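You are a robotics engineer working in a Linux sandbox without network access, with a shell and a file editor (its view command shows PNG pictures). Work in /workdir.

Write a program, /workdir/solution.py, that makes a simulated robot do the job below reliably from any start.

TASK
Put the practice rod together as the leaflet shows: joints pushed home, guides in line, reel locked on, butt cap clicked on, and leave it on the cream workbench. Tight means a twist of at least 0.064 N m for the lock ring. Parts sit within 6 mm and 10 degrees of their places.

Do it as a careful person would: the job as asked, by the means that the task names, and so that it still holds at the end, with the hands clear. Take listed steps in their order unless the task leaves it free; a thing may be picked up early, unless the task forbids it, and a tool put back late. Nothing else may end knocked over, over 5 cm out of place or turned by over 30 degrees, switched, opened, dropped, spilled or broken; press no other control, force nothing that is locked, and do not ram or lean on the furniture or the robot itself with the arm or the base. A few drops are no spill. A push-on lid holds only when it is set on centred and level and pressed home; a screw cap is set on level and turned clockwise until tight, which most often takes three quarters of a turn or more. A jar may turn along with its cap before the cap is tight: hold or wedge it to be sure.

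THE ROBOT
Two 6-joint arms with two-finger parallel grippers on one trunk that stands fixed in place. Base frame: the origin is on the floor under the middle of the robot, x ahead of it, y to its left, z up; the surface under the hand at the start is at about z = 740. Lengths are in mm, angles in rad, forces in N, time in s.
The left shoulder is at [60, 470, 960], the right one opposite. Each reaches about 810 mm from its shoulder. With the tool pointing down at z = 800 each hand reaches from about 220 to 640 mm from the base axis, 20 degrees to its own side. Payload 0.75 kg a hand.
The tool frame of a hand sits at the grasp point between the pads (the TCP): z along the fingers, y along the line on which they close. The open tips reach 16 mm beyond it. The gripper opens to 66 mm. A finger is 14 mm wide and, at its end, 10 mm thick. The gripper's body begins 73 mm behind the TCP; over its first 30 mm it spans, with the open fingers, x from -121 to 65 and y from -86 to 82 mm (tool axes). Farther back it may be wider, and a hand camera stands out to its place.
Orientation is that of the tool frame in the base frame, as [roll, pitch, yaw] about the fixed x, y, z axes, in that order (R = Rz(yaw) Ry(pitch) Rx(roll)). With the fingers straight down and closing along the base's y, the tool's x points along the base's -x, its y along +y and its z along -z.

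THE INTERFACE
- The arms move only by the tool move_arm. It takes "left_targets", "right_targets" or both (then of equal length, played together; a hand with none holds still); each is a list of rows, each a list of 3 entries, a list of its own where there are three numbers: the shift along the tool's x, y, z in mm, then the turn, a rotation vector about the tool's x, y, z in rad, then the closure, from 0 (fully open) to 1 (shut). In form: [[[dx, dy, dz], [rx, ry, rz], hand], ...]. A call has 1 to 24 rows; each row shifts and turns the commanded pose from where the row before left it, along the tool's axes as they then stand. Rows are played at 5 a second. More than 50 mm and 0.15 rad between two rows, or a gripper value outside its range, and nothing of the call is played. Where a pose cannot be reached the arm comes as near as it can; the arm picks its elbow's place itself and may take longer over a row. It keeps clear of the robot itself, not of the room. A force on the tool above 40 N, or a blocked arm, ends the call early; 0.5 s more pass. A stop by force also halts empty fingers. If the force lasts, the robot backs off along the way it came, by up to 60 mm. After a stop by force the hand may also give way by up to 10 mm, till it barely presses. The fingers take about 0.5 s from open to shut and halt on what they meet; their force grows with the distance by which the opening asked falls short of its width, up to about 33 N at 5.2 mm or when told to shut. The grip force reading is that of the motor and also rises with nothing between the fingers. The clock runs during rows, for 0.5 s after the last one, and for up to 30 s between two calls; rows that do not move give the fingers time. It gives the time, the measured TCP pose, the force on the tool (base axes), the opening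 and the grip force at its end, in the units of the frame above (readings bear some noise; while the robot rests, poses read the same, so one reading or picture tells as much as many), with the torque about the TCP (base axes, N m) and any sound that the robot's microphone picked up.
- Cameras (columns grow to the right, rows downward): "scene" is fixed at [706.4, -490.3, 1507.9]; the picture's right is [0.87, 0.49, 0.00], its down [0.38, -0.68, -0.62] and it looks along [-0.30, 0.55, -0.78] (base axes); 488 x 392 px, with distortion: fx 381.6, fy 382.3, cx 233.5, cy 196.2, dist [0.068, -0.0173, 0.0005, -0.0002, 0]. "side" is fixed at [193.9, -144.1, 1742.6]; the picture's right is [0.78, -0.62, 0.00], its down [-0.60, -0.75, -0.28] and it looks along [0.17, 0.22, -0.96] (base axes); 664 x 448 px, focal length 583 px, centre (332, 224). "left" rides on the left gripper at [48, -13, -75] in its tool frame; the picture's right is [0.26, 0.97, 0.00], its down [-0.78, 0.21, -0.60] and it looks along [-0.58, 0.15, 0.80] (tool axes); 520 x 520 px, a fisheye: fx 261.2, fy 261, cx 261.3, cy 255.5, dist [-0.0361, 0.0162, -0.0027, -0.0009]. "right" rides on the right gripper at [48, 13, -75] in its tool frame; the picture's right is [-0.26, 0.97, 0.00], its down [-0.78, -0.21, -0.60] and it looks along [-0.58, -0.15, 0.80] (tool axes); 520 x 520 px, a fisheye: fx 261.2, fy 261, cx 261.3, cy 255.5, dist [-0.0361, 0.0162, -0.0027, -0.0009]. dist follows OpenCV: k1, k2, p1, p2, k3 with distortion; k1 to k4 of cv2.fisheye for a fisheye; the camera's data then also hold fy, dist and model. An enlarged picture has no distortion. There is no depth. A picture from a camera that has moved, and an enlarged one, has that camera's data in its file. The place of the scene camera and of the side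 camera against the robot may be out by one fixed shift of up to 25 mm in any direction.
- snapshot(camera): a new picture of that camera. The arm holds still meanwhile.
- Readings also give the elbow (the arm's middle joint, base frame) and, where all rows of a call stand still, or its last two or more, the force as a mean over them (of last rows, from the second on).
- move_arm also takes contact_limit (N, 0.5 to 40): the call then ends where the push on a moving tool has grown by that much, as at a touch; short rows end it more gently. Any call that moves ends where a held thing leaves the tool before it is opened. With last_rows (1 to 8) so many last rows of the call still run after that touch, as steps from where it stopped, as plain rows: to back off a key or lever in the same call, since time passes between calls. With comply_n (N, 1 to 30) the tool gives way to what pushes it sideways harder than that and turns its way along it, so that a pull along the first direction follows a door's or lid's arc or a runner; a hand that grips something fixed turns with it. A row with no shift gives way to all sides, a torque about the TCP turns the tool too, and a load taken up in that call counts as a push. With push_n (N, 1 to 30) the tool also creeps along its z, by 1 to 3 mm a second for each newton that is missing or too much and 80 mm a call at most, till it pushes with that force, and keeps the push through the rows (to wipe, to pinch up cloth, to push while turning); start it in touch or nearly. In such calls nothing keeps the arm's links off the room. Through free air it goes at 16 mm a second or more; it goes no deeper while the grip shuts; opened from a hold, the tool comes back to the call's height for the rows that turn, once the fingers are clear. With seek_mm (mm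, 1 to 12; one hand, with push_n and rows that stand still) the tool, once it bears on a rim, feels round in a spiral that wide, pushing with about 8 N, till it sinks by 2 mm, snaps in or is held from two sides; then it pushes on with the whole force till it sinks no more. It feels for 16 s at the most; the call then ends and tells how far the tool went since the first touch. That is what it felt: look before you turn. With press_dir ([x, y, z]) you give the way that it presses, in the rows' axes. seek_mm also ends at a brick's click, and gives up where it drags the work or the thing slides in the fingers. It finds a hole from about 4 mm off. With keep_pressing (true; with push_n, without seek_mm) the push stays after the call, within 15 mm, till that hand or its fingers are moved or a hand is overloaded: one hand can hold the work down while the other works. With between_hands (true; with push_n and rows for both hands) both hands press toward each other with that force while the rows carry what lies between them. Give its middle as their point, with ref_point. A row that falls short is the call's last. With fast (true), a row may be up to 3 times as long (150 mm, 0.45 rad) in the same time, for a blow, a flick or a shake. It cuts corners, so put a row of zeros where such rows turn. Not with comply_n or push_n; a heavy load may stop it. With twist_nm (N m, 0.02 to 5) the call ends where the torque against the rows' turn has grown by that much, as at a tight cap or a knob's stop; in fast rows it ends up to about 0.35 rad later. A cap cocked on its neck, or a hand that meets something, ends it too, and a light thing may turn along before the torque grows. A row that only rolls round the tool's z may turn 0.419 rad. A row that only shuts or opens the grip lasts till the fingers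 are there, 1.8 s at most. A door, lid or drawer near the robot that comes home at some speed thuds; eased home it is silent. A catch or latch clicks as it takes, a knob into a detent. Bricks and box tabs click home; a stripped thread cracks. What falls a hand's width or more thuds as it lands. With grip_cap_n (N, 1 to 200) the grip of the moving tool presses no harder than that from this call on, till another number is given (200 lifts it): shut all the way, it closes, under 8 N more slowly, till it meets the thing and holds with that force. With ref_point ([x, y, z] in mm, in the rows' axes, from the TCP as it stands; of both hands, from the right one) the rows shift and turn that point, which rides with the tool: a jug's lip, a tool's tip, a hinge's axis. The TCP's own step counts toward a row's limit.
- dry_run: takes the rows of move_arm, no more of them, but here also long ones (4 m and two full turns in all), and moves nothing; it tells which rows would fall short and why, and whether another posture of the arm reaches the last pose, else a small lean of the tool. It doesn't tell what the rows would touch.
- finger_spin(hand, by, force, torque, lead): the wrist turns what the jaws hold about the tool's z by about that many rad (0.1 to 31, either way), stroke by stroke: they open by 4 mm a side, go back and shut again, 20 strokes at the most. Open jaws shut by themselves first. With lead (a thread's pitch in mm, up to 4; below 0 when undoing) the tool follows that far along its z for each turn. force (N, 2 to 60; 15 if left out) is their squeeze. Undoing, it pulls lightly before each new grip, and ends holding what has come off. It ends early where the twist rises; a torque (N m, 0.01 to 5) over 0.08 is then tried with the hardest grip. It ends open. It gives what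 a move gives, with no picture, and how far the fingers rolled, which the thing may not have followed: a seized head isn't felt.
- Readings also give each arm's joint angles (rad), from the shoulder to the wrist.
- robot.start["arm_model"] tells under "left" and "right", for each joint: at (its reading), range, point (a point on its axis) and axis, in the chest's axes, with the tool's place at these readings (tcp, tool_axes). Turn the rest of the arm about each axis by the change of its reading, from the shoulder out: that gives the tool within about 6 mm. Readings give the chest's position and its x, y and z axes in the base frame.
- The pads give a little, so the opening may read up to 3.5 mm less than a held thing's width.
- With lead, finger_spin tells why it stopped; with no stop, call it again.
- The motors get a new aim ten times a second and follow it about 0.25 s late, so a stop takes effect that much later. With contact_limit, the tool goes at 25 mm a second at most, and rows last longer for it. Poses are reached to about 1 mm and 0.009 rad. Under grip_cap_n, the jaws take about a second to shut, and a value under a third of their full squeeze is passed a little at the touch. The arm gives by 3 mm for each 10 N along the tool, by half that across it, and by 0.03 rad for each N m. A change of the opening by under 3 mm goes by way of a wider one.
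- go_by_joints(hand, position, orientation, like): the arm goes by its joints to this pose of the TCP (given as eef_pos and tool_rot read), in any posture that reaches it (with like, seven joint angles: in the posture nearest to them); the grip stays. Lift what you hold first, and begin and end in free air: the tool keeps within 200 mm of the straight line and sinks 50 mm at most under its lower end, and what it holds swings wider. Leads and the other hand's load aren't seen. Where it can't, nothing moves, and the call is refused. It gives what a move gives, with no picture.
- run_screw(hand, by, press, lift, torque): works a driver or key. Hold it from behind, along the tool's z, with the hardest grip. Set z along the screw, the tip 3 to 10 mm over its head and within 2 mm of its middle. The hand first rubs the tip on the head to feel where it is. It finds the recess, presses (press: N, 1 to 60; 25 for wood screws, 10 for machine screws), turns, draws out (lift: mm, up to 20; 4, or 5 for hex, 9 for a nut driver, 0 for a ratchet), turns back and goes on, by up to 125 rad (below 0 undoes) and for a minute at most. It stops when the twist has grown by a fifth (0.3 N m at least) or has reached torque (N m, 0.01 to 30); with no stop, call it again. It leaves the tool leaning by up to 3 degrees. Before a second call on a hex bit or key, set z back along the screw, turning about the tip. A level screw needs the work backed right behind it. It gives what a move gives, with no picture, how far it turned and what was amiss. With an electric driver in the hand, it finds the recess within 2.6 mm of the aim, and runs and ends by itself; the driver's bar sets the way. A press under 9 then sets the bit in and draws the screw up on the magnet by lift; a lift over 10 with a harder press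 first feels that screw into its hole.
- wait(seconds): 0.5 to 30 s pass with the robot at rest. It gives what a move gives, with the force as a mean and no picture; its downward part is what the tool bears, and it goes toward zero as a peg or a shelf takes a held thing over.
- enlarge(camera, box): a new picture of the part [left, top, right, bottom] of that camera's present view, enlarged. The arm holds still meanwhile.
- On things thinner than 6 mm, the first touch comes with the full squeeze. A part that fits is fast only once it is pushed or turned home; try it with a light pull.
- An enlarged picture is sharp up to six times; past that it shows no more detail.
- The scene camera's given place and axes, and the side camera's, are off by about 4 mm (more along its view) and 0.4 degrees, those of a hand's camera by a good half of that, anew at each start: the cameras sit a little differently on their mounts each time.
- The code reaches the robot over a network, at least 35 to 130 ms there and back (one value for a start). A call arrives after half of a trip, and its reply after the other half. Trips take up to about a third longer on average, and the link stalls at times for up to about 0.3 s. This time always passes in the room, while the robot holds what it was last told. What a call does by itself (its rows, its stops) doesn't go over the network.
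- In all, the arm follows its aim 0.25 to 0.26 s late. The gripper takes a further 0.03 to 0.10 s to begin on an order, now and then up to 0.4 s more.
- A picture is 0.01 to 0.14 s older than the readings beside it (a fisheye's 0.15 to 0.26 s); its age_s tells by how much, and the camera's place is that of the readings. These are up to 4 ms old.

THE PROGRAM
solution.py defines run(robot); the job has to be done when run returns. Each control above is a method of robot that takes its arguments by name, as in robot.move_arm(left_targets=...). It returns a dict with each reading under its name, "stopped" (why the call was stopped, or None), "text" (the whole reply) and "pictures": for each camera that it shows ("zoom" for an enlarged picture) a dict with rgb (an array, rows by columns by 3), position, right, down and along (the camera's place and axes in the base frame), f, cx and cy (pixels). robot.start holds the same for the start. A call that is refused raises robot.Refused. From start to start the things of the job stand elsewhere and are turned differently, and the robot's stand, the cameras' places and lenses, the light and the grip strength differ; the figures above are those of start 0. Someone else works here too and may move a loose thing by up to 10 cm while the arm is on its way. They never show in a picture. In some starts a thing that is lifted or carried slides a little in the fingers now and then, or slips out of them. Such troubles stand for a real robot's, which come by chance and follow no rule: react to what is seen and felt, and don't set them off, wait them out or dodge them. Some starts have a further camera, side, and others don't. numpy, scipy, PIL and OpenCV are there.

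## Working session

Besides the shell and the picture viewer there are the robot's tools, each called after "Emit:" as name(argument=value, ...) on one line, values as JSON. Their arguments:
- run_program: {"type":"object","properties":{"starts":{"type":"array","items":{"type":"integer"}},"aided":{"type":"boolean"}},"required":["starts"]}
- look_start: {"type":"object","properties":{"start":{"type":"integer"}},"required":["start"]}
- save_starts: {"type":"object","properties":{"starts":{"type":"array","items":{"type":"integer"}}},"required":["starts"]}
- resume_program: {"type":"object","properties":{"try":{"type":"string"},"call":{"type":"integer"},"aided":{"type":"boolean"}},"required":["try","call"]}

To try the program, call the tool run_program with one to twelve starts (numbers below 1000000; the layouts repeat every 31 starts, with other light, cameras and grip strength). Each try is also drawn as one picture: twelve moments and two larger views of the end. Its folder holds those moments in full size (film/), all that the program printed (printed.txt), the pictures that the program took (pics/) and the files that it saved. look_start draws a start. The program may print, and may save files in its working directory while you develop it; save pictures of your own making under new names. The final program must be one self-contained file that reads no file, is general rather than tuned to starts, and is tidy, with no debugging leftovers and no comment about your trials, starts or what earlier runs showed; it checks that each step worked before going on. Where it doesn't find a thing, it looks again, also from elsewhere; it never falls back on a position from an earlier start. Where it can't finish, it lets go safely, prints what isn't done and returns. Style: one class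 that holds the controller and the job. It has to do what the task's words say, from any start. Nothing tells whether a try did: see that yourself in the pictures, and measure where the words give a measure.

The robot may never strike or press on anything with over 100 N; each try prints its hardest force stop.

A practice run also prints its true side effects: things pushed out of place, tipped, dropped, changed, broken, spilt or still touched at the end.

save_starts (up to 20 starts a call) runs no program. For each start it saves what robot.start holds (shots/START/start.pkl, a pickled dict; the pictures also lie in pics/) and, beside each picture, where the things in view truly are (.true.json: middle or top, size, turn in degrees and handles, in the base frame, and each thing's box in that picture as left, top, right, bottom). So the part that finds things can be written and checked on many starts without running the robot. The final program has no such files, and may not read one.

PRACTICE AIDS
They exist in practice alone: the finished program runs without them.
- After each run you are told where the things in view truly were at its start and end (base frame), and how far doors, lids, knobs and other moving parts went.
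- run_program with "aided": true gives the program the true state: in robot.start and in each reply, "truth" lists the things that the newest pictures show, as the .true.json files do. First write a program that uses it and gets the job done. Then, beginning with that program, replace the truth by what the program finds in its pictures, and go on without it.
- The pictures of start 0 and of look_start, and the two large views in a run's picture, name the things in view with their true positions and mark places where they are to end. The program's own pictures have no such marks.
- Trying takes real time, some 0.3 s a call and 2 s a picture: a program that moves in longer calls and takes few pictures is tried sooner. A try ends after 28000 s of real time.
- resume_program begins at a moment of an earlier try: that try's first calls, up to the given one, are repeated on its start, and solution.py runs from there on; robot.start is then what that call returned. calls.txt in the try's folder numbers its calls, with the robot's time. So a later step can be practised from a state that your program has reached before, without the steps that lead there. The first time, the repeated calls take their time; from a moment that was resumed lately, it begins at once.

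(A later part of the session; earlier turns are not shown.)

```bash
cd /workdir && cat src/d_arm.py src/e_ctrl.py
```

```text
# ---------------------------------------------------------------- the arms

HANDS = ('left', 'right')
OTHER = {'left': 'right', 'right': 'left'}
SIDE = {'left': 1, 'right': -1}
SHOULDER = {h: np.array([60, 470 * SIDE[h], 960.0]) for h in HANDS}
SENSE = {h: np.array([-SIDE[h], 1, 1, -SIDE[h], 1, -SIDE[h]]) for h in HANDS}
UPPER, FORE, WRIST, KINK = 305.85, 300.0, 199.75, 0.19595
LIMITS = np.array([(-3.05, 3.05), (-1.81, 1.22), (0.04, 3.10), (-3.05, 3.05), (-1.83, 2.19), (-3.05, 3.05)])
WEIGHT = np.array([3, 3, 2.5, 1, 1, 0.6])
PAD = np.array([3.3, 0, 5.0])


def links(hand, q):
    """Elbow, wrist and tool pose at the joint angles q."""
    base = turn(2, q[0])
    elbow = SHOULDER[hand] + UPPER * (base @ turn(1, q[1] + KINK))[:, 2]
    fore = base @ turn(1, q[1] + q[2] - np.pi / 2)
    wrist = elbow + FORE * fore[:, 0]
    R = fore @ turn(0, q[3]) @ turn(1, q[4]) @ turn(0, q[5]) @ turn(1, np.pi / 2)
    return elbow, wrist, pose(R, wrist + WRIST * R[:, 2])


def forward(hand, q):
    return links(hand, q)[2]


def leeway(q):
    """How far each joint is from its limits, and the wrist from lying straight."""
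    return np.r_[np.minimum(q - LIMITS[:, 0], LIMITS[:, 1] - q), abs(q[4]) - 0.2]


def posture(hand, T, margin=0.0, bend=1):
    """The joint angles that put the tool at T, the wrist bent down (1) or up (-1); None if there are none."""
    w = T[:3, 3] - WRIST * T[:3, 2] - SHOULDER[hand]
    d = norm(w)
    if not 60 < d < UPPER + FORE - 2 - 100 * margin:
        return None
    q0 = np.arctan2(w[1], w[0])
    q1 = np.arccos(w[2] / d) - np.arccos((UPPER ** 2 + d * d - FORE ** 2) / (2 * UPPER * d)) - KINK
    q2 = np.pi + KINK - np.arccos((UPPER ** 2 + FORE ** 2 - d * d) / (2 * UPPER * FORE))
    M = (turn(2, q0) @ turn(1, q1 + q2 - np.pi / 2)).T @ T[:3, :3]
    q3, q4 = np.arctan2(bend * M[1, 2], -bend * M[2, 2]), bend * np.arccos(np.clip(M[0, 2], -1, 1))
    N = (turn(0, q3) @ turn(1, q4)).T @ M
    q = np.array([q0, q1, q2, q3, q4, np.arctan2(N[1, 0], -N[2, 0])])
    return q if leeway(q).min() > margin else None


def gap(A, B):
    """Shift and turn that lead from pose A to pose B, in the outer frame's axes."""
    return np.r_[B[:3, 3] - A[:3, 3], rotvec(B[:3, :3] @ A[:3, :3].T)]


def between(A, B, t):
    d = t * gap(A, B)
    return pose(rot(d[3:]) @ A[:3, :3], A[:3, 3] + d[:3])


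def grasp(part, s, way, facing, tilt=0.0, pad=PAD):
    """The tool pose that holds a rod part at s, reaching in along `way`.

    The hand's camera lies toward the butt (facing 1) or toward the tip (-1); the fingers
    lean that way by `tilt`.
    """
    R = axes_xz(facing * part[:3, 0], way) @ turn(1, tilt)
    return pose(R, at(part, s * X) - R @ pad)


CORE = {'reel': HUB + 4 * Y, 'ring': 15 * X, 'cap': 16 * X}
NEAR_END = {'red': 78, 'yellow': 78, 'green': 58, 'blue': 58, 'white': 58, 'butt': 68}
OPENING = {**dict.fromkeys(SECTIONS, 28), 'butt': 42, 'reel': 66, 'ring': 44, 'cap': 44}
GRIP = pose(axes_xz(-Z, -X), (PAD[2] + 15) * Z)


def grasp_from_above(name, part, yaw, lean):
    """The tool pose that holds the lying reel, or the standing ring or cap."""
    R = axes_xz(turn(2, yaw) @ -part[:3, 2] * [1, 1, 0], -Z) @ turn(1, lean)
    return pose(R, at(part, CORE[name]) - R @ (PAD * [name == 'reel', 0, 1]))


def grips(name, stray):
    """The ways to pick a part up, each with its cost; each gives the tool's pose from the part's.

    A stray section may lie on the bare bench or across another, so it is taken with the fingertips.
    """
    if name in FITTINGS:
        yaws = range(-30, 31, 15) if name == 'reel' else range(-90, 91, 30)
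        return [(abs(lean) + abs(yaw) / 25, partial(grasp_from_above, name, yaw=yaw * DEG, lean=lean * DEG))
                for lean in range(-30, 31, 5) for yaw in yaws]
    places = [(0, NEAR_END[name], {'red': 0, 'yellow': 22}.get(name, 20))] + [(32, 78, 15)] * (name == 'red')
    places += [(120, s, tilt) for s in (110, 130, 150) for tilt in (-15, 0, 15)] * (stray or name == 'butt')
    pad = PAD + 5 * Z * (stray and name != 'butt')
    return [(cost + abs(lean) + 30 * (abs(lean) > 30),
             lambda T, s=s, tilt=tilt, lean=lean: grasp(T, s, rot(T[:3, 0] * lean * DEG) @ -Z, -1, tilt * DEG, pad))
            for cost, s, tilt in places for lean in range(-40, 41, 5)]


def centred(name, H):
    """A part's pose in the hand once the pads have pressed it into the plane between them."""
    core = CORE.get(name, grip_place(H) * X)
    axis = H[:3, int(name == 'reel')]
    return shift(0, -at(H, core)[1], 0) @ spin(np.cross(axis, axis * [1, 0, 1]), at(H, core)) @ H


def grip_place(H):
    """Where along a rod part a hand holds it."""
    return at(inv(H), PAD)[0]


def grip_roll(H):
    """From which side a hand holds a rod part: 0 with the guides turned away from it."""
    return np.arctan2(-H[2, 1], H[2, 2])


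FINGER_BALLS = np.array([(3, side * y, z, r) for side in (-1, 1)
                         for y, z, r in ((2, 10, 7), (6, -3, 12), (12, -22, 18), (24, -48, 26))], float)
HAND_BALLS = np.array([(0, y, -88, 34 - abs(y) / 8) for y in (-62, -31, 0, 31, 62)] + [
    (50, -13, -80, 18), (-92, 0, -96, 33), (-50, 0, -105, 24), (0, 0, -125, 42), (0, 0, -162, 48)])
ALONG_ARM = np.linspace(0, 1, 7)[:, None]


def at4(T, B):
    """Balls (x, y, z, radius), moved by T."""
    B = np.reshape(B, (-1, 4))
    return np.column_stack([at(T, B[:, :3]), B[:, 3]])


def hand_balls(hand, width):
    """Balls that cover the fingers (the first eight) and the rest of a hand, in the tool's frame."""
    return np.vstack([FINGER_BALLS + np.sign(FINGER_BALLS) * [0, width / 2, 0, 0], HAND_BALLS * [1, SIDE[hand], 1, 1]])


def balls(hand, q, width, load=()):
    """Balls that cover a hand, its arm, and what it holds."""
    elbow, wrist, T = links(hand, q)
    arm = np.vstack([np.r_[a, ra] + ALONG_ARM * np.r_[b - a, rb - ra]
                     for a, b, ra, rb in ((wrist, elbow, 48, 42), (elbow, SHOULDER[hand], 55, 60))])
    return at4(T, hand_balls(hand, width)), arm, at4(T, load)


def apart(a, b):
    """The least distance between two sets of balls."""
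    if not len(a) or not len(b):
        return 1e3
    return (cdist(a[:, :3], b[:, :3]) - a[:, 3:] - b[:, 3]).min()


def leaflet_clearance(B, back):
    """How far each ball's middle is from the leaflet, which leans away from a foot behind `back`."""
    return np.maximum((back - B[:, 0] + 0.45 * (B[:, 2] - BENCH)) * 0.91, B[:, 2] - 1010)


def room_clearance(B, room):
    """How far balls stay from the bench's things, the robot's deck and mast, the leaflet, the shelf and the next benches."""
    x, y, z, r = B.T
    deck = np.hypot(np.maximum(x - 195, 0), np.maximum(z - 832, 0))
    mast = np.maximum(x - 120, 1400 - z)
    leaflet = leaflet_clearance(B, room.back)
    shelf = np.maximum(room.edge + 335 - x, 1660 - z)
    beside = np.maximum(np.minimum(room.left - y, y - room.right), z - 1020)
    return (np.min([z - 780, deck, mast, leaflet, shelf, beside, room.edge + 640 - x], 0) - r).min()


BULK = {**{name: np.array([(s, 0, 0, 9) for s in np.linspace(0, LENGTH, 11)]) for name in SECTIONS},
        'butt': np.array([(s, 0, 0, 12) for s in np.linspace(0, BUTT, 16)]),
        'reel': np.array([(0, 3, 43, 34), (-22, 0, 2, 10), (22, 0, 2, 10), (0, 22, 43, 22)], float),
        'ring': np.array([(8, 0, 0, 16.0)]), 'cap': np.array([(10, 0, 0, 15.0)]),
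        'rest': np.array([(x, y, -38, 20.0) for x in np.linspace(-95, 95, 7) for y in np.linspace(-82, 82, 7)] +
                         [(x, y, -6, 10) for x in (-60, 60) for y in np.linspace(-80, 80, 11)]),
        'cradle': np.array([(x, y, -38, 20.0) for x in np.linspace(68, 188, 6) for y in (-14, 14)] +
                           [(x, y, -8, 9) for x in (83, 173) for y in (-16, 0, 16)])}


MOUNT = {'left': pose(rot([-0.5441, -0.4184, 1.2642]), [48, -13, -75.3]),
         'right': pose(rot([-0.4489, -0.582, 1.7593]), [48, 13, -75.3])}
DOWN = axes_xz(-X, -Z)
PARK = {h: pose(DOWN, [300, 380 * SIDE[h], 1020]) for h in HANDS}
STOW = {h: pose(turn(2, 1.3 * SIDE[h]) @ DOWN, [130, 700 * SIDE[h], 1080]) for h in HANDS}
PICKER = {**dict.fromkeys(SECTIONS, 'left'), **dict.fromkeys(('butt', *FITTINGS), 'right')}


def hold(hand, name, s, roll, play, side):
    """A hand's grip on the rod: by which part, where, from which side give or take `play`, and which way it faces."""
    return Bag(hand=hand, name=name, s=s, roll=roll * DEG, play=play * DEG, side=side)


# While a part is the rod's last: the grip in which the next one is fitted, and a spare grip for the other hand.
HOLDS = {**{name: (hold('right', name, 155, roll, 8, 1), hold('left', name, NEAR_END[name], roll - 180, 25, -1))
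            for name, roll in (('red', 197), ('yellow', 156), ('green', 134), ('blue', 200))},
         'white': (hold('left', 'white', 155, 190, 8, 1), hold('right', 'blue', 60, 197, 8, 1)),
         'butt': (hold('left', 'butt', 135, -45, 15, 1), hold('right', 'butt', 80, 90, 4, -1))}


class Setback(Exception):
    """A step did not work; it may be tried again."""


class RodBuilder:
    """The controller of both arms, and the job."""

    def __init__(self, robot):
        self.robot = robot
        self.joints, self.width, self.clicks = {}, {}, 0
        self.note(robot.start)
        self.aim, self.plan = dict(self.joints), dict(self.joints)
        self.offset = {h: np.zeros(6) for h in HANDS}
        self.lag = {h: np.array([[-3, -24, -9, -3, -3, -3], [3, 10, 6, 3, 3, 3]]) * 1e-3 for h in HANDS}
        self.trend = {h: np.zeros(6) for h in HANDS}
        self.closure = {h: 0.0 for h in HANDS}
        self.mount, self.lens = dict(MOUNT), robot.start['pictures']
        self.room = Bag(edge=200, back=540, left=640, right=-580)
        self.dice = np.random.default_rng(0)
        self.place, self.strays, self.search_near = {}, set(), np.array([450, 220])
        self.held = {h: None for h in HANDS}
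        self.rod, self.fitted, self.twist = ['red'], {}, 0.0
        self.calibrated = self.locked = self.laid_down = False
        self.skew, self.way_out = np.eye(4), None
        self.setback, self.failures, self.start_afresh = None, 0, False

    # ------------------------------------------------------------- moving

    def note(self, reply):
        self.reply = reply
        self.clicks += any(word in reply.get('text', '').partition('heard')[2] for word in ('snap', 'click'))
        for h in HANDS:
            self.joints[h] = np.delete(reply[h + '_joint angles'], 2) * SENSE[h]
            self.width[h] = reply[h + '_width']

    def angles(self, hand):
        return self.joints[hand] + self.offset[hand]

    def tool(self, hand):
        return forward(hand, self.angles(hand))

    def planned(self, hand):
        return forward(hand, self.plan[hand])

    def reach(self, hand, T, bend=None):
        q = posture(hand, T, 0, bend or np.sign(self.plan[hand][4]))
        if q is None:
            raise Setback(f'the {hand} hand cannot reach {T[:3, 3].round()}')
        return q

    def path(self, hand, goal):
        """Joint angles on the way to given joint angles, or on the straight way to a pose."""
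        if goal.ndim == 1:
            return np.linspace(self.plan[hand], goal, 25)
        way = [self.reach(hand, between(self.planned(hand), goal, t)) for t in np.linspace(0, 1, 25)[1:]]
        return np.array([self.plan[hand], *way])

    def rows(self, hand, way):
        """Rows that lead through the joint angles, each joint aimed ahead by what its friction holds it back."""
        rows, (low, high) = [], self.lag[hand]
        for q in way:
            self.trend[hand] = np.clip(self.trend[hand] + (q - self.plan[hand]) / 0.0015, -1, 1)
            aim = q - self.offset[hand] + (high + low + self.trend[hand] * (high - low)) / 2
            d = gap(forward(hand, self.aim[hand]), forward(hand, aim))
            aim = self.aim[hand] + (aim - self.aim[hand]) / max(1, norm(d[:3]) / 47, norm(d[3:]) / 0.143)
            step = inv(forward(hand, self.aim[hand])) @ forward(hand, aim)
            rows.append([step[:3, 3].tolist(), rotvec(step[:3, :3]).tolist(), self.closure[hand]])
            self.aim[hand], self.plan[hand] = aim, q
        return rows

    def play(self, ways, rest=1):
        """Leads the hands through joint angles, one set a row, and learns from it how far the joints lag."""
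        count = len(next(iter(ways.values()))) + rest
        ways = {h: np.vstack([way] + [way[-1]] * rest) for h, way in ways.items()}
        before = dict(self.joints)
        for i in range(0, count, 24):
            self.note(self.robot.move_arm(**{h + '_targets': self.rows(h, way[i:i + 24]) for h, way in ways.items()}))
            watch(self)
            astray = i + 24 >= count and any(abs(self.joints[h] - self.aim[h]).max() > 0.5 for h in ways)
            if self.reply['stopped'] or 'out of reach' in self.reply['text'] or astray:
                reason = str(self.reply['stopped'] or 'an arm fell short')
                for h in HANDS:
                    if h in ways or h in reason:
                        self.aim[h], self.plan[h] = self.joints[h], self.angles(h)
                raise Setback(reason)
        for h in ways:
            for k in np.flatnonzero((abs(self.joints[h] - before[h]) > 0.08) & (abs(self.trend[h]) == 1)):
                side = int(self.trend[h][k] > 0)
                self.lag[h][side, k] += 0.3 * np.clip(self.aim[h][k] - self.joints[h][k] - self.lag[h][side, k], -0.01, 0.01)

    def move(self, goals, step=22, swing=0.1, rest=1):
        """Moves one or both hands; a row covers about `step` mm and `swing` rad at most."""
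        ways = {h: self.path(h, goal) for h, goal in goals.items()}
        count = 2
        for h, way in ways.items():
            poses = [forward(h, q) for q in way]
            d = np.array([gap(a, b) for a, b in zip(poses, poses[1:])])
            count = max(count, 24 * norm(d[:, :3]).max() / step, 24 * norm(d[:, 3:]).max() / swing,
                        24 * abs(np.diff(way, axis=0)).max() / 0.2)
        pace = np.ones(int(np.ceil(count))) if count < 6 else np.r_[0.3, 0.7, np.ones(int(count) - 1), 0.7, 0.3]
        t = 24 * np.cumsum(pace) / pace.sum()
        self.play({h: np.column_stack([np.interp(t, range(25), c) for c in way.T]) for h, way in ways.items()}, rest)

    def nudge(self, hand, d, **pace):
        self.move({hand: shift(d) @ self.planned(hand)}, **pace)

    def relax(self, *hands):
        """Takes the push out of the arms, where they stand."""
        for h in hands:
            self.plan[h], self.trend[h] = self.angles(h), np.zeros(6)
        self.play({h: [self.plan[h]] for h in hands})

    def grip(self, hand, width, rows=3):
        """Opens or shuts the fingers while the arm stands."""
        self.closure[hand] = float(np.clip(1 - width / 66, 0, 1))
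        self.play({hand: [self.plan[hand]]}, rows - 1)

    # ----------------------------------------------------------- planning

    def load(self, hand):
        """Balls that cover what a hand holds, in the tool's frame."""
        part = self.held[hand]
        if not part:
            return ()
        if part.name not in self.rod:
            return at4(part.H, BULK[part.name])
        k = self.rod.index(part.name)
        B = [at4(shift(PITCH * (i - k), 0, 0), BULK[name]) for i, name in enumerate(self.rod)]
        return at4(part.H, np.vstack(B + [at4(T, BULK[name]) for name, T in self.fitted.items()]))

    def clearance(self, hand, way):
        """For each of these joint angles: the room to the other arm, and to everything else.

        A long rod that is held by a thin section also lacks room where it leans far.
        """
        other, part = OTHER[hand], self.held[hand]
        still = np.vstack(balls(other, self.angles(other), self.width[other], self.load(other)))
        width, carried, room = max(self.width[hand], 66 * (1 - self.closure[hand])), self.load(hand), []
        frail = part and part.name in self.rod and part.name != 'butt' and len(self.rod) > 2
        for q in way:
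            body, arm, load = balls(hand, q, width, carried)
            moving = np.vstack([body, arm[:-3], load])
            upright = 200 * (unit(load[0] - load[10])[2] - 0.7) if frail else 1e3
            room.append((apart(moving, still), min(apart(load, arm), room_clearance(moving, self.room), upright)))
        return np.array(room)

    def route(self, hand, end):
        """Joint angles by which an arm gets through free air to `end`, or None."""
        start = self.plan[hand]
        ends = self.clearance(hand, (start, end))
        if ends[1, 0] < 0:
            return None
        stops, dice = [start, end], self.dice

        def roomy(way):
            need = np.minimum(*[c - 3 + 25 * norm((way - q) * WEIGHT)[:, None] for c, q in zip(ends, (start, end))])
            return (self.clearance(hand, way) >= np.minimum(20, need)).all()

        @lru_cache(None)
        def free(i, k):
            way = np.linspace(stops[i], stops[k], int(norm((stops[k] - stops[i]) * WEIGHT) / 0.08) + 6)
            return all(roomy(way[first::6]) for first in (3, 1, 4, 2, 0, 5))

        if free(0, 1):
            return stops
        for k in range(6000):
            q = start + dice.random() * (end - start) + dice.standard_normal(6) * dice.uniform(0.2, 1.6) / WEIGHT
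            if k % 2:
                T = between(forward(hand, start), forward(hand, end), dice.random())
                T = shift(dice.normal(0, 110, 3)) @ spin(dice.normal(0, (0.15, 0.15, 1.2)), T[:3, 3]) @ T
                q = posture(hand, T, 0, np.sign(q[4]))
            if q is not None and leeway(q).min() > 0.1 and roomy(q[None]):
                stops.append(q)
                if len(stops) > 200:
                    break
        cost = cdist(stops * WEIGHT, stops * WEIGHT) + 0.5
        for _ in range(2000):
            onward, chain = dijkstra(cost, indices=1, return_predecessors=True)[1], [0]
            if onward[0] < 0:
                break
            while chain[-1] != 1:
                chain.append(onward[chain[-1]])
            blocked = next((leg for leg in zip(chain, chain[1:]) if not free(*sorted(leg))), None)
            if blocked is None:
                return [stops[i] for i in chain]
            cost[blocked] = cost[blocked[::-1]] = 0

    def park(self, hand, spots=PARK):
        """Takes a hand out of the way: an empty one to its spot, and a full one to its own side, upright as it is."""
        bend, poses = 1, [spots[hand]]
        if self.held[hand]:
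            bend, poses = np.sign(self.plan[hand][4]), []
        poses += [pose(turn(2, a * SIDE[hand]) @ self.planned(hand)[:3, :3], (x, 340 * SIDE[hand], z))
                  for a in (0, 0.6, 1.2) for x, z in ((330, 1020), (420, 1020), (420, 1150))]
        for T in poses:
            q = posture(hand, T, 0.08, bend)
            if q is not None and self.clearance(hand, [q]).min() > 15:
                return self.travel(hand, q, False)

    def make_way(self, hand, needed):
        """Shifts a hand aside, by as little as frees the room that the balls `needed` take."""
        ways = unit([(x, y * SIDE[hand], z) for x in (0, -1) for y in (1, 0) for z in (0, 1)][:-2] + [Z - X])
        if apart(np.vstack(balls(hand, self.plan[hand], self.width[hand], self.load(hand))), needed) > 30:
            return
        for d in [far * way for far in (50, 100, 160, 230, 320) for way in ways]:
            q = posture(hand, shift(d) @ self.planned(hand), 0.08, np.sign(self.plan[hand][4]))
            if (q is not None and apart(np.vstack(balls(hand, q, self.width[hand], self.load(hand))), needed) > 40
                    and self.clearance(hand, [q]).min() > 15):
                return self.travel(hand, q, False)
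        self.park(hand)

    def travel(self, hand, goal, yielding=True):
        """Takes a hand through free air to a pose or to joint angles; the other arm makes way if it has to."""
        end = goal if goal.ndim == 1 else self.reach(hand, goal)
        if yielding:
            self.make_way(OTHER[hand], np.vstack(balls(hand, end, 66, self.load(hand))))
        route = self.route(hand, end)
        if route is None and yielding:
            log('making way (park) for', hand)
            self.park(OTHER[hand], STOW)
            route = self.route(hand, end)
        if route is None:
            log('NO WAY', self.clearance(hand, (self.plan[hand], end)).ravel())
            raise Setback(f'there is no free way for the {hand} hand')
        log('travel', hand, len(route), self.clearance(hand, [route[0], end]).ravel().round())
        for q in route[1:]:
            self.move({hand: q}, step=30, swing=0.08 if len(self.load(hand)) > 15 else 0.12)

    def stage(self, scene, centre, toward):
        """Finds where in the air two hands best work together, and gives each hand's first posture there.

        `scene(u)` gives each hand's poses in the rod's frame, and a cost, for a free number u. The point
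        `centre` of the rod comes near the middle of the bench, and its butt end points about along `toward`;
        after a failure, somewhere else is preferred.
        """
        loads, wish = {h: self.load(h) for h in HANDS}, self.dice.normal(0, min(self.failures, 1.5), 6)

        def strain(hand, way):
            if any(q is None for q in way) or np.ptp(way, axis=0).max() > 1.5:
                return 1e6
            edge = np.min([leeway(q) for q in way], 0) - [0, 0, 0.3, 0, -0.15, 0, 0.1]
            d = way[0] - self.plan[hand]
            far = np.hypot(norm(d * WEIGHT), d[3] + d[5])
            return 60 * (np.maximum(0.35 - edge, 0) ** 2).sum() + max(0.2, len(loads[hand]) / 60) * far

        def trial(z):
            R = axes_xz(toward, -X) @ rot([0, 0.2 * z[3], 0.2 * z[4]]) @ turn(0, z[5] * 2)
            W = pose(R, [410, 0, 980] + z[:3] * [50, 70, 60]) @ shift(-centre, 0, 0)
            (poses, cost), ways = scene(z[6]), {}
            for h in poses:
                ways[h] = min(([posture(h, W @ T, 0.06, bend) for T in poses[h]] for bend in (1, -1)), key=partial(strain, h))
                cost += strain(h, ways[h]) + len(loads[h]) / 8 * (np.cross(W[:3, 0], Z) @ (W @ poses[h][0])[:3, 1]) ** 2
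            for k in (0, -1) if cost < 1e6 else ():
                (body_a, arm_a, load_a), (body_b, arm_b, load_b) = (balls(h, ways[h][k], 20, loads[h]) for h in poses)
                bodies = np.vstack([body_a, body_b, load_a, load_b])
                room = [room_clearance(np.vstack([bodies, arm_a[:-3], arm_b[:-3]]), self.room), apart(arm_a, arm_b),
                        apart(arm_a[1:], np.vstack([body_b, load_a, load_b])),
                        apart(arm_b[1:], np.vstack([body_a, load_a, load_b]))]
                cost += (np.maximum(40 - np.array(room), 0) ** 2).sum() / 150
            cost += 0.25 * norm((z[:6] - wish)[:6 if self.failures else 5]) ** 2
            return Bag(z=z, u=z[6], cost=cost, **{h: way[0] for h, way in ways.items()})

        tried = [trial(z) for z in self.dice.standard_normal((500, 7))]
        for size in (0.4, 0.3, 0.2, 0.12, 0.08):
            tried = sorted(tried, key=lambda t: t.cost)[:5]
            tried += [trial(z) for near in tried for z in near.z + size * self.dice.standard_normal((14, 7))]
        best = min(tried, key=lambda t: t.cost)
        log('stage', best.cost, best.z, best.left, best.right)
        if best.cost > 60:
            raise Setback('there is no room for both hands')
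        return vars(best)
```

```bash
cd /workdir && cat src/f_see.py src/i_plan.py src/h_fit.py
```

```text
    # ------------------------------------------------------------- seeing

    def eye(self, hand):
        return self.tool(hand) @ self.mount[hand]

    def look(self, hand, points=None):
        """A picture from a hand's camera: the whole of it, or the part about some points."""
        if points is not None:
            uv = project(make_view(self.lens[hand], self.eye(hand)), np.array(points))
            half = max(44, np.ptp(uv, axis=0).max() / 2 + 12)
            if half < 130:
                u, v = np.clip((uv.min(0) + uv.max(0)) / 2, half, 520 - half)
                box = [float(x) for x in (u - half, v - half, u + half, v + half)]
                return make_view(self.robot.enlarge(camera=hand, box=box)['pictures']['zoom'], self.eye(hand))
        return make_view(self.robot.snapshot(camera=hand)['pictures'][hand], self.eye(hand))

    def screens(self):
        return [(self.tool(h), fingers(self.width[h])) for h in HANDS]

    def shape(self, name, neighbours=1, fittings=FITTINGS):
        """A part together with its neighbours in the rod, and with what is fitted to it."""
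        if name not in self.rod:
            return SHAPES[name]
        k = self.rod.index(name)
        parts = {other: shift(PITCH * (i - k), 0, 0) for i, other in enumerate(self.rod) if abs(i - k) <= neighbours}
        parts.update({other: T for other, T in self.fitted.items() if other in fittings and name == 'butt'})
        return [solid for other, T in parts.items() for solid in placed(SHAPES[other], T)]

    def see(self, hand, name, T, spread, frame):
        """Looks at a part that is expected at T, and gives its pose."""
        view, shape = self.look(hand), self.shape(name)
        found = fit(view, shape, T, frame, spread, self.screens(), widths=(1, 2.2, 4))
        log('see', hand, name, found.merit, found.colour, int(found.count), gap(frame, found.T @ inv(T) @ frame) * S6, view=view, shape=shape, T=found.T)
        if found.merit < 0.65 or name in self.place and not banded(view, name, found.T, self.screens()):
            if self.place.pop(name, None) is not None:
                self.search_near = frame[:2, 3]
            raise Setback(f'the {name} part is not where it was')
        return found.T

    def lookouts(self):
        """Postures in which a free hand sees the bench, patch by patch, from where the search begins."""
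        patches = [np.r_[self.dice.normal((x, y), 15), BENCH] for x in (330, 470, 610) for y in range(-500, 501, 200)]
        for P in sorted(patches, key=lambda P: norm(P[:2] - self.search_near)):
            for hand, lean in product(HANDS if P[1] > 0 else HANDS[::-1], (0, 15, 30, 45)):
                R = level(pose(axes_xz(P - SHOULDER[hand], Z)), 0)[:3, :3] @ turn(1, -lean * DEG) @ DOWN
                q = posture(hand, pose(R, P - 280 * R[:, 2]), 0.08)
                if not self.held[hand] and q is not None and self.clearance(hand, [q])[0, 1] > 10:
                    yield hand, q
                    break

    def spot(self, hand, view, name):
        """Looks closely at the likely places of a thing in a view. Gives its pose, or None."""
        spread = {'rest': (6, 6, 12, 3, 3, 3), 'reel': (4, 4, 4, 2, 2, 10), 'ring': (3, 3, 2, 1, 1, 0.01),
                  'cap': (3, 3, 2, 1, 1, 0.01)}.get(name, (5, 4, 8, 12, 2, 2))
        outline = np.vstack([P for _, P in pattern(name)]) @ np.eye(2, 3)
        for score, seed in scan(view, name):
            if score < {'rest': 0.4, 'ring': 0.75, 'cap': 0.75}.get(name, 0.55):
                break
            zoom = self.look(hand, at(seed, outline))
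            fits = {guess: best_fit(fit(zoom, self.shape(guess), seed @ T, seed, spread, self.screens(), 4 if name == 'rest' else 1.5)
                                    for T in lying(guess)[1])
                    for guess in (('ring', 'cap') if name in ('ring', 'cap') else (name,))}
            found = fits[name]
            log('spot', hand, name, float(score), found.T[:3, 3], *[f'{k} {f.merit:.2f} {f.colour:.2f}' for k, f in fits.items()], view=zoom, shape=self.shape(name), T=found.T)
            if found is best_fit(fits.values()) and found.merit > 0.72 and banded(zoom, name, found.T, self.screens()):
                return found.T

    def find(self, names):
        """Searches the bench till all these things are found. Gives the hand that looked last."""
        for hand, q in self.lookouts():
            self.closure[hand] = 0.0
            self.travel(hand, q)
            view = self.look(hand)
            log('lookout', hand, self.tool(hand)[:3, 3], view=view)
            for name in [name for name in names if name not in self.place]:
                T = self.spot(hand, view, name)
                if T is not None:
                    self.place[name] = T
                    if name in SECTIONS:
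                        self.strays.add(name)
                    if name == 'butt' and 'cradle' not in self.place:
                        self.place['cradle'], self.room.back = level(T, RESTING), at(T, BUTT / 2 * X)[0] + 40
            if all(name in self.place for name in names):
                return hand
        raise Setback('not found on the bench: ' + ', '.join(name for name in names if name not in self.place))

    # -------------------------------------------------------- calibrating

    def find_mount(self, hand):
        """Learns how the camera sits on the hand from where it sees the fingers."""
        view = self.look(hand)
        view.T = MOUNT[hand]
        found = fit(view, finger_outline(self.width[hand]), np.eye(4), shift(view.T[:3, 3]), (2.8, 2.2, 3.2, 0.2, 0.2, 0.2))
        log('mount', hand, found.merit, (inv(found.T) @ MOUNT[hand])[:3, 3])
        if found.merit < 0.7:
            raise Setback(f'the {hand} camera does not show its fingers clearly')
        self.mount[hand] = inv(found.T) @ MOUNT[hand]

    def sight_poses(self, hand, target, count=6):
        """Postures that show a target and together tell the most about the joints' zero errors."""
        dice, choices, screen = self.dice, [], fingers(40)
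        while len(choices) < 80:
            R = turn(1, dice.uniform(-1.5, 0.4)) @ turn(0, dice.uniform(-0.5, 0.5)) @ DOWN @ turn(2, dice.uniform(-2, 2))
            T = pose(R, dice.uniform((260, -170, 900), (480, 170, 1040)) + Y * max(0, SIDE[hand]) * 160)
            view, q = make_view({**self.lens[hand], 'rgb': 0}, T @ self.mount[hand]), posture(hand, T, 0.15)
            if (q is not None and abs(q[3]) < 2.2 and unit(view.T[:3, 3] - target)[2] > 0.45
                    and norm(project(view, target) - view.c) < 160 and self.clearance(hand, [q]).min() > 25
                    and not any(hides(f, self.mount[hand][:3, 3], at(inv(T), [target]))[0] for f in screen)):
                choices.append(q)
        known, chosen = np.eye(6) * 1e-2, []
        gains = [np.column_stack([gap(forward(hand, q), forward(hand, q + d)) * [1, 1, 1, 200, 200, 200]
                                  for d in np.eye(6) * 1e-3]) for q in choices]
        for _ in range(count):
            i = max(range(len(choices)), key=lambda i: np.linalg.slogdet(known + gains[i].T @ gains[i])[1])
            known += gains[i].T @ gains[i]
            gains.pop(i)
            chosen.append(choices.pop(i))
        return sorted(chosen, key=lambda q: q[5])

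    def reconcile(self, seen, T):
        """Takes the joints' zero errors, and the rest's pose near T, that best explain how it was seen."""
        def rest(x):
            return level(shift(*x[12:14], 0) @ T @ pose(turn(2, x[14])), RESTING)

        def misfit(x):
            errors = [gap(forward(h, q + x[6 * HANDS.index(h):][:6]), rest(x) @ inv(M)) / [1.5, 1.5, 1.5, 0.007, 0.007, 0.007]
                      for h, q, M in seen]
            return np.concatenate(errors + [x[:12] / np.tile([0.015, 0.015, 0.015, 0.04, 0.04, 0.04], 2)])

        best = least_squares(misfit, np.r_[self.offset['left'], self.offset['right'], 0, 0, 0], loss='soft_l1', f_scale=2, x_scale='jac')
        for h, offset in zip(HANDS, best.x[:12].reshape(2, 6)):
            self.plan[h], self.offset[h] = self.plan[h] + offset - self.offset[h], offset
        return rest(best.x), np.median(norm(best.fun[:-12].reshape(-1, 6)))

    def calibrate(self):
        """Learns the arms' errors by looking at the section rest from many postures, and where the bench begins."""
        for hand in HANDS:
            self.park(hand)
            self.find_mount(hand)
        self.place.clear()
        hand = self.find(['rest'])
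        T = self.place['rest']
        seen, views = [(hand, self.joints[hand], inv(self.tool(hand)) @ T)], []
        corners = [(x, y, 0) for x in (-115, 115) for y in (-90, 90)]
        for hand in (hand, OTHER[hand]):
            T, _ = self.reconcile(seen, T)
            for q in self.sight_poses(hand, T[:3, 3]):
                self.travel(hand, q)
                view = self.look(hand, at(T, corners))
                found = fit(view, SHAPES['rest'], T, view.T, (6, 6, 6, 2, 2, 2), self.screens(), 4, (1, 2, 3))
                found = fit(view, SHAPES['rest'], found.T, found.T, (4, 4, 4, 3, 3, 3), self.screens(), 4)
                log('cal', hand, found.merit, found.colour, gap(T, found.T) * S6, view=view, shape=SHAPES['rest'], T=found.T)
                if found.merit > 0.62:
                    seen.append((hand, self.joints[hand], inv(self.tool(hand)) @ found.T))
                    T, _ = self.reconcile(seen, T)
            self.park(hand)
            views.append(self.look(hand))
        T, misfit = self.reconcile(seen, T)
        log('offsets', *[self.offset[h] / DEG for h in HANDS], T[:2, 3], np.arctan2(T[1, 0], T[0, 0]) / DEG, 'misfit', misfit, 'edge', front_edge(views))
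        if misfit > 4 or min(sum(h == hand for h, *_ in seen) for hand in HANDS) < 4:
            raise Setback('the views of the section rest do not agree')
        self.place = {'rest': T, **{name: T @ slot for name, slot in SLOTS.items()}}
        self.room.edge, self.search_near, self.calibrated = front_edge(views), np.array([500, -130]), True

    # ------------------------------------------------------------ the job

    def missing(self):
        return [name for name in (*ORDER, *FITTINGS) if name not in self.rod and name not in self.fitted]

    def next_part(self):
        return 'ring' if 'ring' in self.fitted and not self.locked else next(iter(self.missing()), None)

    def holder(self):
        return next((h for h in HANDS if self.held[h] and self.held[h].name in self.rod), None)

    def has(self, wanted):
        """Whether the rod is held about as wanted."""
        part = self.held[wanted.hand]
        return bool(part and part.name == wanted.name and part.H[0, 0] * wanted.side > 0
                    and abs(grip_place(part.H) - wanted.s) < (18 if part.name == 'butt' else 11)
                    and abs(wrap(grip_roll(part.H) - wanted.roll)) < 20 * DEG + 1.5 * wanted.play)

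    def step(self):
        """Does the next thing that the job needs, from however things stand."""
        if not self.calibrated:
            return self.calibrate()
        name, last, holder = self.next_part(), self.rod[-1], self.holder()
        wanted, spare = HOLDS[last][::1 if name else -1]
        ready, passed = self.has(wanted) and not self.start_afresh, wanted if holder == spare.hand else spare
        for hand, part in self.held.items():
            if part and hand != holder:
                if not ready or part.name != name or name in ORDER and grip_place(part.H) > 95:
                    return self.put_down(hand)
                return self.join(holder) if name in ORDER else getattr(self, 'fit_' + name)()
        lost = [part for part in [last] * (not holder) + self.missing() if part not in self.place]
        if lost:
            return self.find(lost)
        for part in self.missing():
            if self.best_grip(PICKER[part], part, self.place[part]).cost > 190:
                if holder != OTHER[PICKER[part]]:
                    return self.pick(OTHER[PICKER[part]], part)
                if part == name:
                    return self.hand_over(holder, passed)
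        if not holder:
            costs = {h: self.best_grip(h, last, self.place[last]).cost + 200 * (h != PICKER[last]) for h in HANDS}
            return self.pick(min(costs, key=costs.get), last)
        if not ready:
            self.start_afresh = False
            return self.hand_over(holder, passed)
        if not name:
            return self.put_down(holder)
        return self.return_to_ring() if name in self.fitted else self.pick(OTHER[holder], name)

    def regroup(self):
        """After a setback: parts the hands, and sees what they still hold. What cannot be made out is put down."""
        if self.way_out:
            self.withdraw()
        for hand in HANDS:
            if self.held[hand] and not self.holds(hand) and self.held[hand]:
                self.park(hand)
                if not self.holds(hand) and self.held[hand]:
                    self.put_down(hand)

    def clear_hands(self):
        """Puts down whatever is still held, and parks the arms."""
        for hand in sorted(HANDS, key=lambda h: h == self.holder()):
            if self.held[hand]:
                self.put_down(hand)
        for hand in HANDS:
            self.park(hand, STOW)

    def attempt(self, action):
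        """Does something after getting over the last setback, if there was one. Tells whether it went well."""
        try:
            if self.setback:
                self.regroup()
            self.setback = None
            action()
        except (Setback, self.robot.Refused, ValueError, cv2.error) as trouble:
            self.setback, self.failures = str(trouble), self.failures + 1
            self.start_afresh = self.failures % 4 == 0
            log('SETBACK', self.failures, trouble, trace(trouble))
        return not self.setback

    def build(self):
        for _ in range(150):
            if self.laid_down or self.failures > 14:
                break
            before = self.calibrated, self.next_part()
            self.attempt(self.step)
            if before != (self.calibrated, self.next_part()):
                self.failures, self.start_afresh = 0, False
                log('DONE', before[1], self.robot.n)
        reason = self.setback
        cleared = any(self.attempt(self.clear_hands) for _ in range(4))
        undone = [f'the {name} part is not fitted' for name in self.missing()] + [what for what, done in (
            ('the lock ring is not tight', self.locked), ('the rod is not laid on the bench', self.laid_down),
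            ('the hands are not clear', cleared)) if not done]
        print(f'Not done: {"; ".join(undone)}. Last trouble: {reason}.' if undone else 'The rod is put together and lies on the bench.')


def run(robot):
    RodBuilder(robot).build()

    # ------------------------------------------------------ reel, ring, cap

    def sight_reel(self, doubt=1):
        self.relate('left', ([150 * X, 250 * X + 80 * Z], [-TOE * X, TOE * X]), doubt)
        M = self.relation('left')
        log('   reel', gap(SEATED, M) * S6, 'toe', at(M, -TOE * X) - at(SEATED, -TOE * X))
        return M

    def fit_reel(self):
        """Lays the reel's foot on the seat of the upright rod, and slides its toe under the hood till it clicks."""
        butt, reel = self.held['left'], self.held['right']
        poses = {'left': [inv(butt.H)],
                 'right': [shift(20, 0, 35) @ SEATED @ inv(reel.H), shift(-15, 0, -5) @ SEATED @ inv(reel.H),
                           SEATED @ inv(reel.H) @ shift(0, 0, -70)]}
        self.approach('left', self.stage(lambda u: (poses, u * u), 190, -Z), poses['right'][0], shift(16, 0, 12) @ SEATED,
                      14 * X + 2 * Z, 6 * X + 25 * Z)
        self.sight_reel(4)
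        for sideways in (1.5, 2.1, 0.8, 1.5, -0.2, 2.8):
            self.line_up('left', shift(9, sideways, 1) @ SEATED, 13 * X + 3 * Z, self.sight_reel, (4, 0.8, 1.5, 2.5, 1.5, 3), -TOE)
            before, clicks = self.plan['right'], self.clicks
            self.move({'right': self.onward('left', (SEATED[0, 3] - self.relation('left')[0, 3]) * X - 3 * Z)}, step=3)
            for push in range(8):
                short = 0 if self.clicks > clicks else self.sight_reel(1.3)[0, 3] - SEATED[0, 3]
                if self.clicks > clicks or push > 1 and short > 5:
                    break
                self.move({'right': self.onward('left', -5 * X - Z * (push < 1))}, step=3)
            if self.clicks > clicks or short < 0.5:
                self.fitted['reel'] = SEATED
                return self.part_with('right')
            log('REEL BLOCKED')
            self.move({'right': before}, step=5)
            self.sight_reel(1.5)
        raise Setback('the reel does not click under the hood')

    def sight_end(self, doubt=1):
        self.relate('left', ([200 * X, BUTT * X, *(LOCKED * X + AROUND)], AROUND), doubt, ['right'])
        M = self.relation('left')
        log('   end', M[:3, 3], 'dir', M[1:3, 0] / DEG)
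        return M

    def coaxial(self, s):
        """The right hand's ring or cap on the rod's axis, its mouth at s, rolled as it is."""
        return pose(axes_xz(X, self.relation('left')[:3, 2]), s * X)

    def face_end(self, name):
        """Brings the right hand, with the ring or the cap or empty, in front of the butt's end."""
        butt, H = self.held['left'], self.held['right'].H if self.held['right'] else GRIP

        def scene(u):
            stops = ((325, H), (245, H), (240, GRIP if name == 'ring' else H))
            return {'left': [inv(butt.H)], 'right': [pose(turn(0, 2 * u), s * X) @ inv(M) for s, M in stops]}, 0

        staged = self.stage(scene, 230, unit([0, -1, -0.3]))
        self.approach('left', staged, scene(staged['u'])[0]['right'][0], pose(turn(0, 2 * staged['u']), 300 * X), 60 * X)

    def thread_on(self, name):
        """Leads the ring or the cap over the end of the butt."""
        self.face_end(name)
        self.sight_end(4)
        for attempt in range(4):
            self.line_up('left', self.coaxial(BUTT + 6), 13 * X, self.sight_end, (4, 1.2, 1.2, 90, 2.5, 2.5))
            before = self.plan['right']
            self.move({'right': self.onward('left', (BUTT - 10 - self.relation('left')[0, 3]) * X)}, step=3)
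            M = self.sight_end()
            if M[0, 3] < BUTT - 3.5 and norm(M[1:3, 3]) < 3:
                return
            log('END MISSED')
            self.move({'right': before}, step=5)
            self.sight_end(1.5)
        raise Setback(f'the {name} does not go over the end of the butt')

    def roll(self, hand, by, step, **options):
        """Rolls a hand about its own axis. Tells whether that was stopped."""
        count = int(np.ceil(abs(by) / step))
        row = [[0, 0, 0], [0, 0, by / count], self.closure[hand]]
        self.note(self.robot.move_arm(**{hand + '_targets': [row] * count}, **options))
        self.aim[hand], self.plan[hand] = (q + by * np.eye(6)[5] for q in (self.aim[hand], self.plan[hand]))
        log('   roll', by, self.joints[hand][5], bool(self.reply['stopped']), 'Mz %.3f' % (self.reply[hand + '_moment'] @ self.tool(hand)[:3, 2]))
        if self.reply['stopped']:
            self.aim[hand][5], self.plan[hand][5] = self.joints[hand][5], self.angles(hand)[5]
        return bool(self.reply['stopped'])

    def sight_ring(self, doubt=1):
        """Sees how far the ring has run down the thread, and where the rod stands from the right hand."""
        T, ring, seat = inv(self.skew) @ self.carried('left'), self.fitted['ring'], SHAPES['butt'][:1]
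        frame, screens = T @ ring, self.screens() + [(T @ SEATED, SHAPES['reel'])]
        view, shape = self.look('right', at(frame, np.vstack([AROUND, 35 * X, -45 * X]))), seat + placed(SHAPES['ring'], ring)
        seen = fit(view, shape, T, frame, np.array([2.5, 2.5, 2.5, 0.01, 1.5, 1.5]) * doubt, screens, 1.2, (1, 2, 4), 0.85)
        if seen.merit < 0.62:
            log('   ring?', seen.merit, view=view, shape=shape, T=seen.T)
            raise Setback('the ring is not seen on the rod')
        moved, slid = nudger(seen.T @ ring, (1, 1, 1, 0.01, 0.5, 0.5)), nudger(np.eye(4), (1.5, 0, 0, 0, 0, 0))
        z, found = polish([(view, seat, lambda z: moved(z[:, :6]) @ seen.T, screens + [(seen.T @ ring, SHAPES['ring'])]),
                           (view, SHAPES['ring'], lambda z: moved(z[:, :6]) @ seen.T @ ring @ slid(z[:, [6] * 6]),
                            screens + [(seen.T, seat)])], np.zeros(7), 1.2)
        self.skew = self.carried('left') @ inv(found[0].T)
        self.fitted['ring'] = shift(np.clip(ring[0, 3] + 1.5 * z[6], LOCKED - 0.5, THREAD + 1), 0, 0)
        log('   ring', ring[0, 3], ring[0, 3] + 1.5 * z[6], seen.merit, found[0].edges, found[1].edges, view=view, shape=seat, T=found[0].T, more=[(SHAPES['ring'], found[1].T)])
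        return found[1].T

    def face_ring(self, distance=0, doubt=1):
        """Brings the right wrist in line with the ring on the rod."""
        for attempt in range(5):
            ring, tool = self.sight_ring(1 if attempt else doubt), self.tool('right')
            goal = pose(axes_xz(ring[:3, 0], -tool[:3, 0]), at(ring, distance * X)) @ inv(GRIP)
            off = gap(tool, goal)
            log('   off', off * S6)
            if norm(off[:3]) > 2 or norm(off[3:]) > 4 * DEG:
                self.move({'right': between(tool, goal, 0.85) @ inv(tool) @ self.planned('right')}, step=5, swing=0.05)
            if norm(off[:3]) < 4 and norm(off[3:]) < 6 * DEG:
                return
        raise Setback('the right hand does not come in line with the ring')

    def regrip_ring(self):
        """Rolls the open fingers back, and takes the ring anew."""
        self.face_ring()
        self.roll('right', -2.5 - self.plan['right'][5], 0.4)
        self.face_ring()
        self.grip('right', 0, 4)

    def turn_ring(self, by, step):
        """Turns the ring on. Tells whether the twist grew, or the rod began to turn along."""
        before, butt = self.joints['right'][5], self.held['left']
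        stiff = self.roll('right', by, step, twist_nm=0.1)
        self.fitted['ring'] = shift(max(LOCKED, self.fitted['ring'][0, 3] - LEAD * (self.joints['right'][5] - before)), 0, 0)
        H = butt.H
        self.check_hold('left')
        along = wrap(grip_roll(H) - grip_roll(butt.H))
        butt.H = H @ pose(turn(0, along))
        return stiff or abs(along) > 0.3 * min(by, 1)

    def release_ring(self):
        self.grip('right', 44, 4)
        if abs(self.aim['right'] - self.joints['right'])[5] > 0.04:
            self.aim['right'][5], self.plan['right'][5] = self.joints['right'][5], self.angles('right')[5]

    def fit_ring(self):
        """Sets the ring on the thread of the reel seat, and tightens it."""
        self.thread_on('ring')
        for s in (258, THREAD - 2, THREAD - 5):
            self.move({'right': self.aimed('left', self.coaxial(s), 0.9)}, step=4)
            seen = self.sight_end()[0, 3]
            if seen < THREAD + 1.2:
                break
        if seen > THREAD + 4:
            raise Setback('the ring does not reach the thread')
        self.move({'right': self.aimed('left', shift(-3, 0, 0) @ self.relation('left') @ pose(turn(0, -0.5)))}, step=4)
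        self.held['right'], self.fitted['ring'] = None, shift(THREAD, 0, 0)
        self.release_ring()
        self.tighten_ring()

    def return_to_ring(self):
        self.closure['right'] = 1 - OPENING['ring'] / 66
        self.face_end('ring')
        self.face_ring(38, 2)
        self.tighten_ring()

    def tighten_ring(self):
        """Screws the ring over the heel of the reel's foot, till the wrist twice feels it tight."""
        stiff = False
        for stroke in range(14):
            self.regrip_ring()
            left = (self.fitted['ring'][0, 3] - LOCKED) / LEAD
            again = stiff and left < 6.5
            if again:
                stiff = self.turn_ring(0.6, 0.025)
            else:
                stiff = self.turn_ring(4.8, 0.2) if left > 6.5 else any(self.turn_ring(0.9, 0.1) for _ in range(6))
            self.release_ring()
            if again and stiff:
                self.fitted['ring'], self.locked = shift(LOCKED, 0, 0), True
                return self.withdraw()
        raise Setback('the lock ring does not get tight')

    def fit_cap(self):
        """Presses the cap on till it clicks."""
        self.thread_on('cap')
        clicks = self.clicks
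        for push in range(9):
            counter = shift(2 * self.carried('left')[:3, 0]) @ self.planned('left')
            self.move({'right': self.onward('left', -4 * X), 'left': counter}, step=3)
            if self.clicks > clicks:
                self.fitted['cap'] = shift(CAPPED, 0, 0)
                return self.part_with('right')
            if norm(self.sight_end(1.5)[1:3, 3]) > 3.5:
                break
        raise Setback('the cap does not click on')
```

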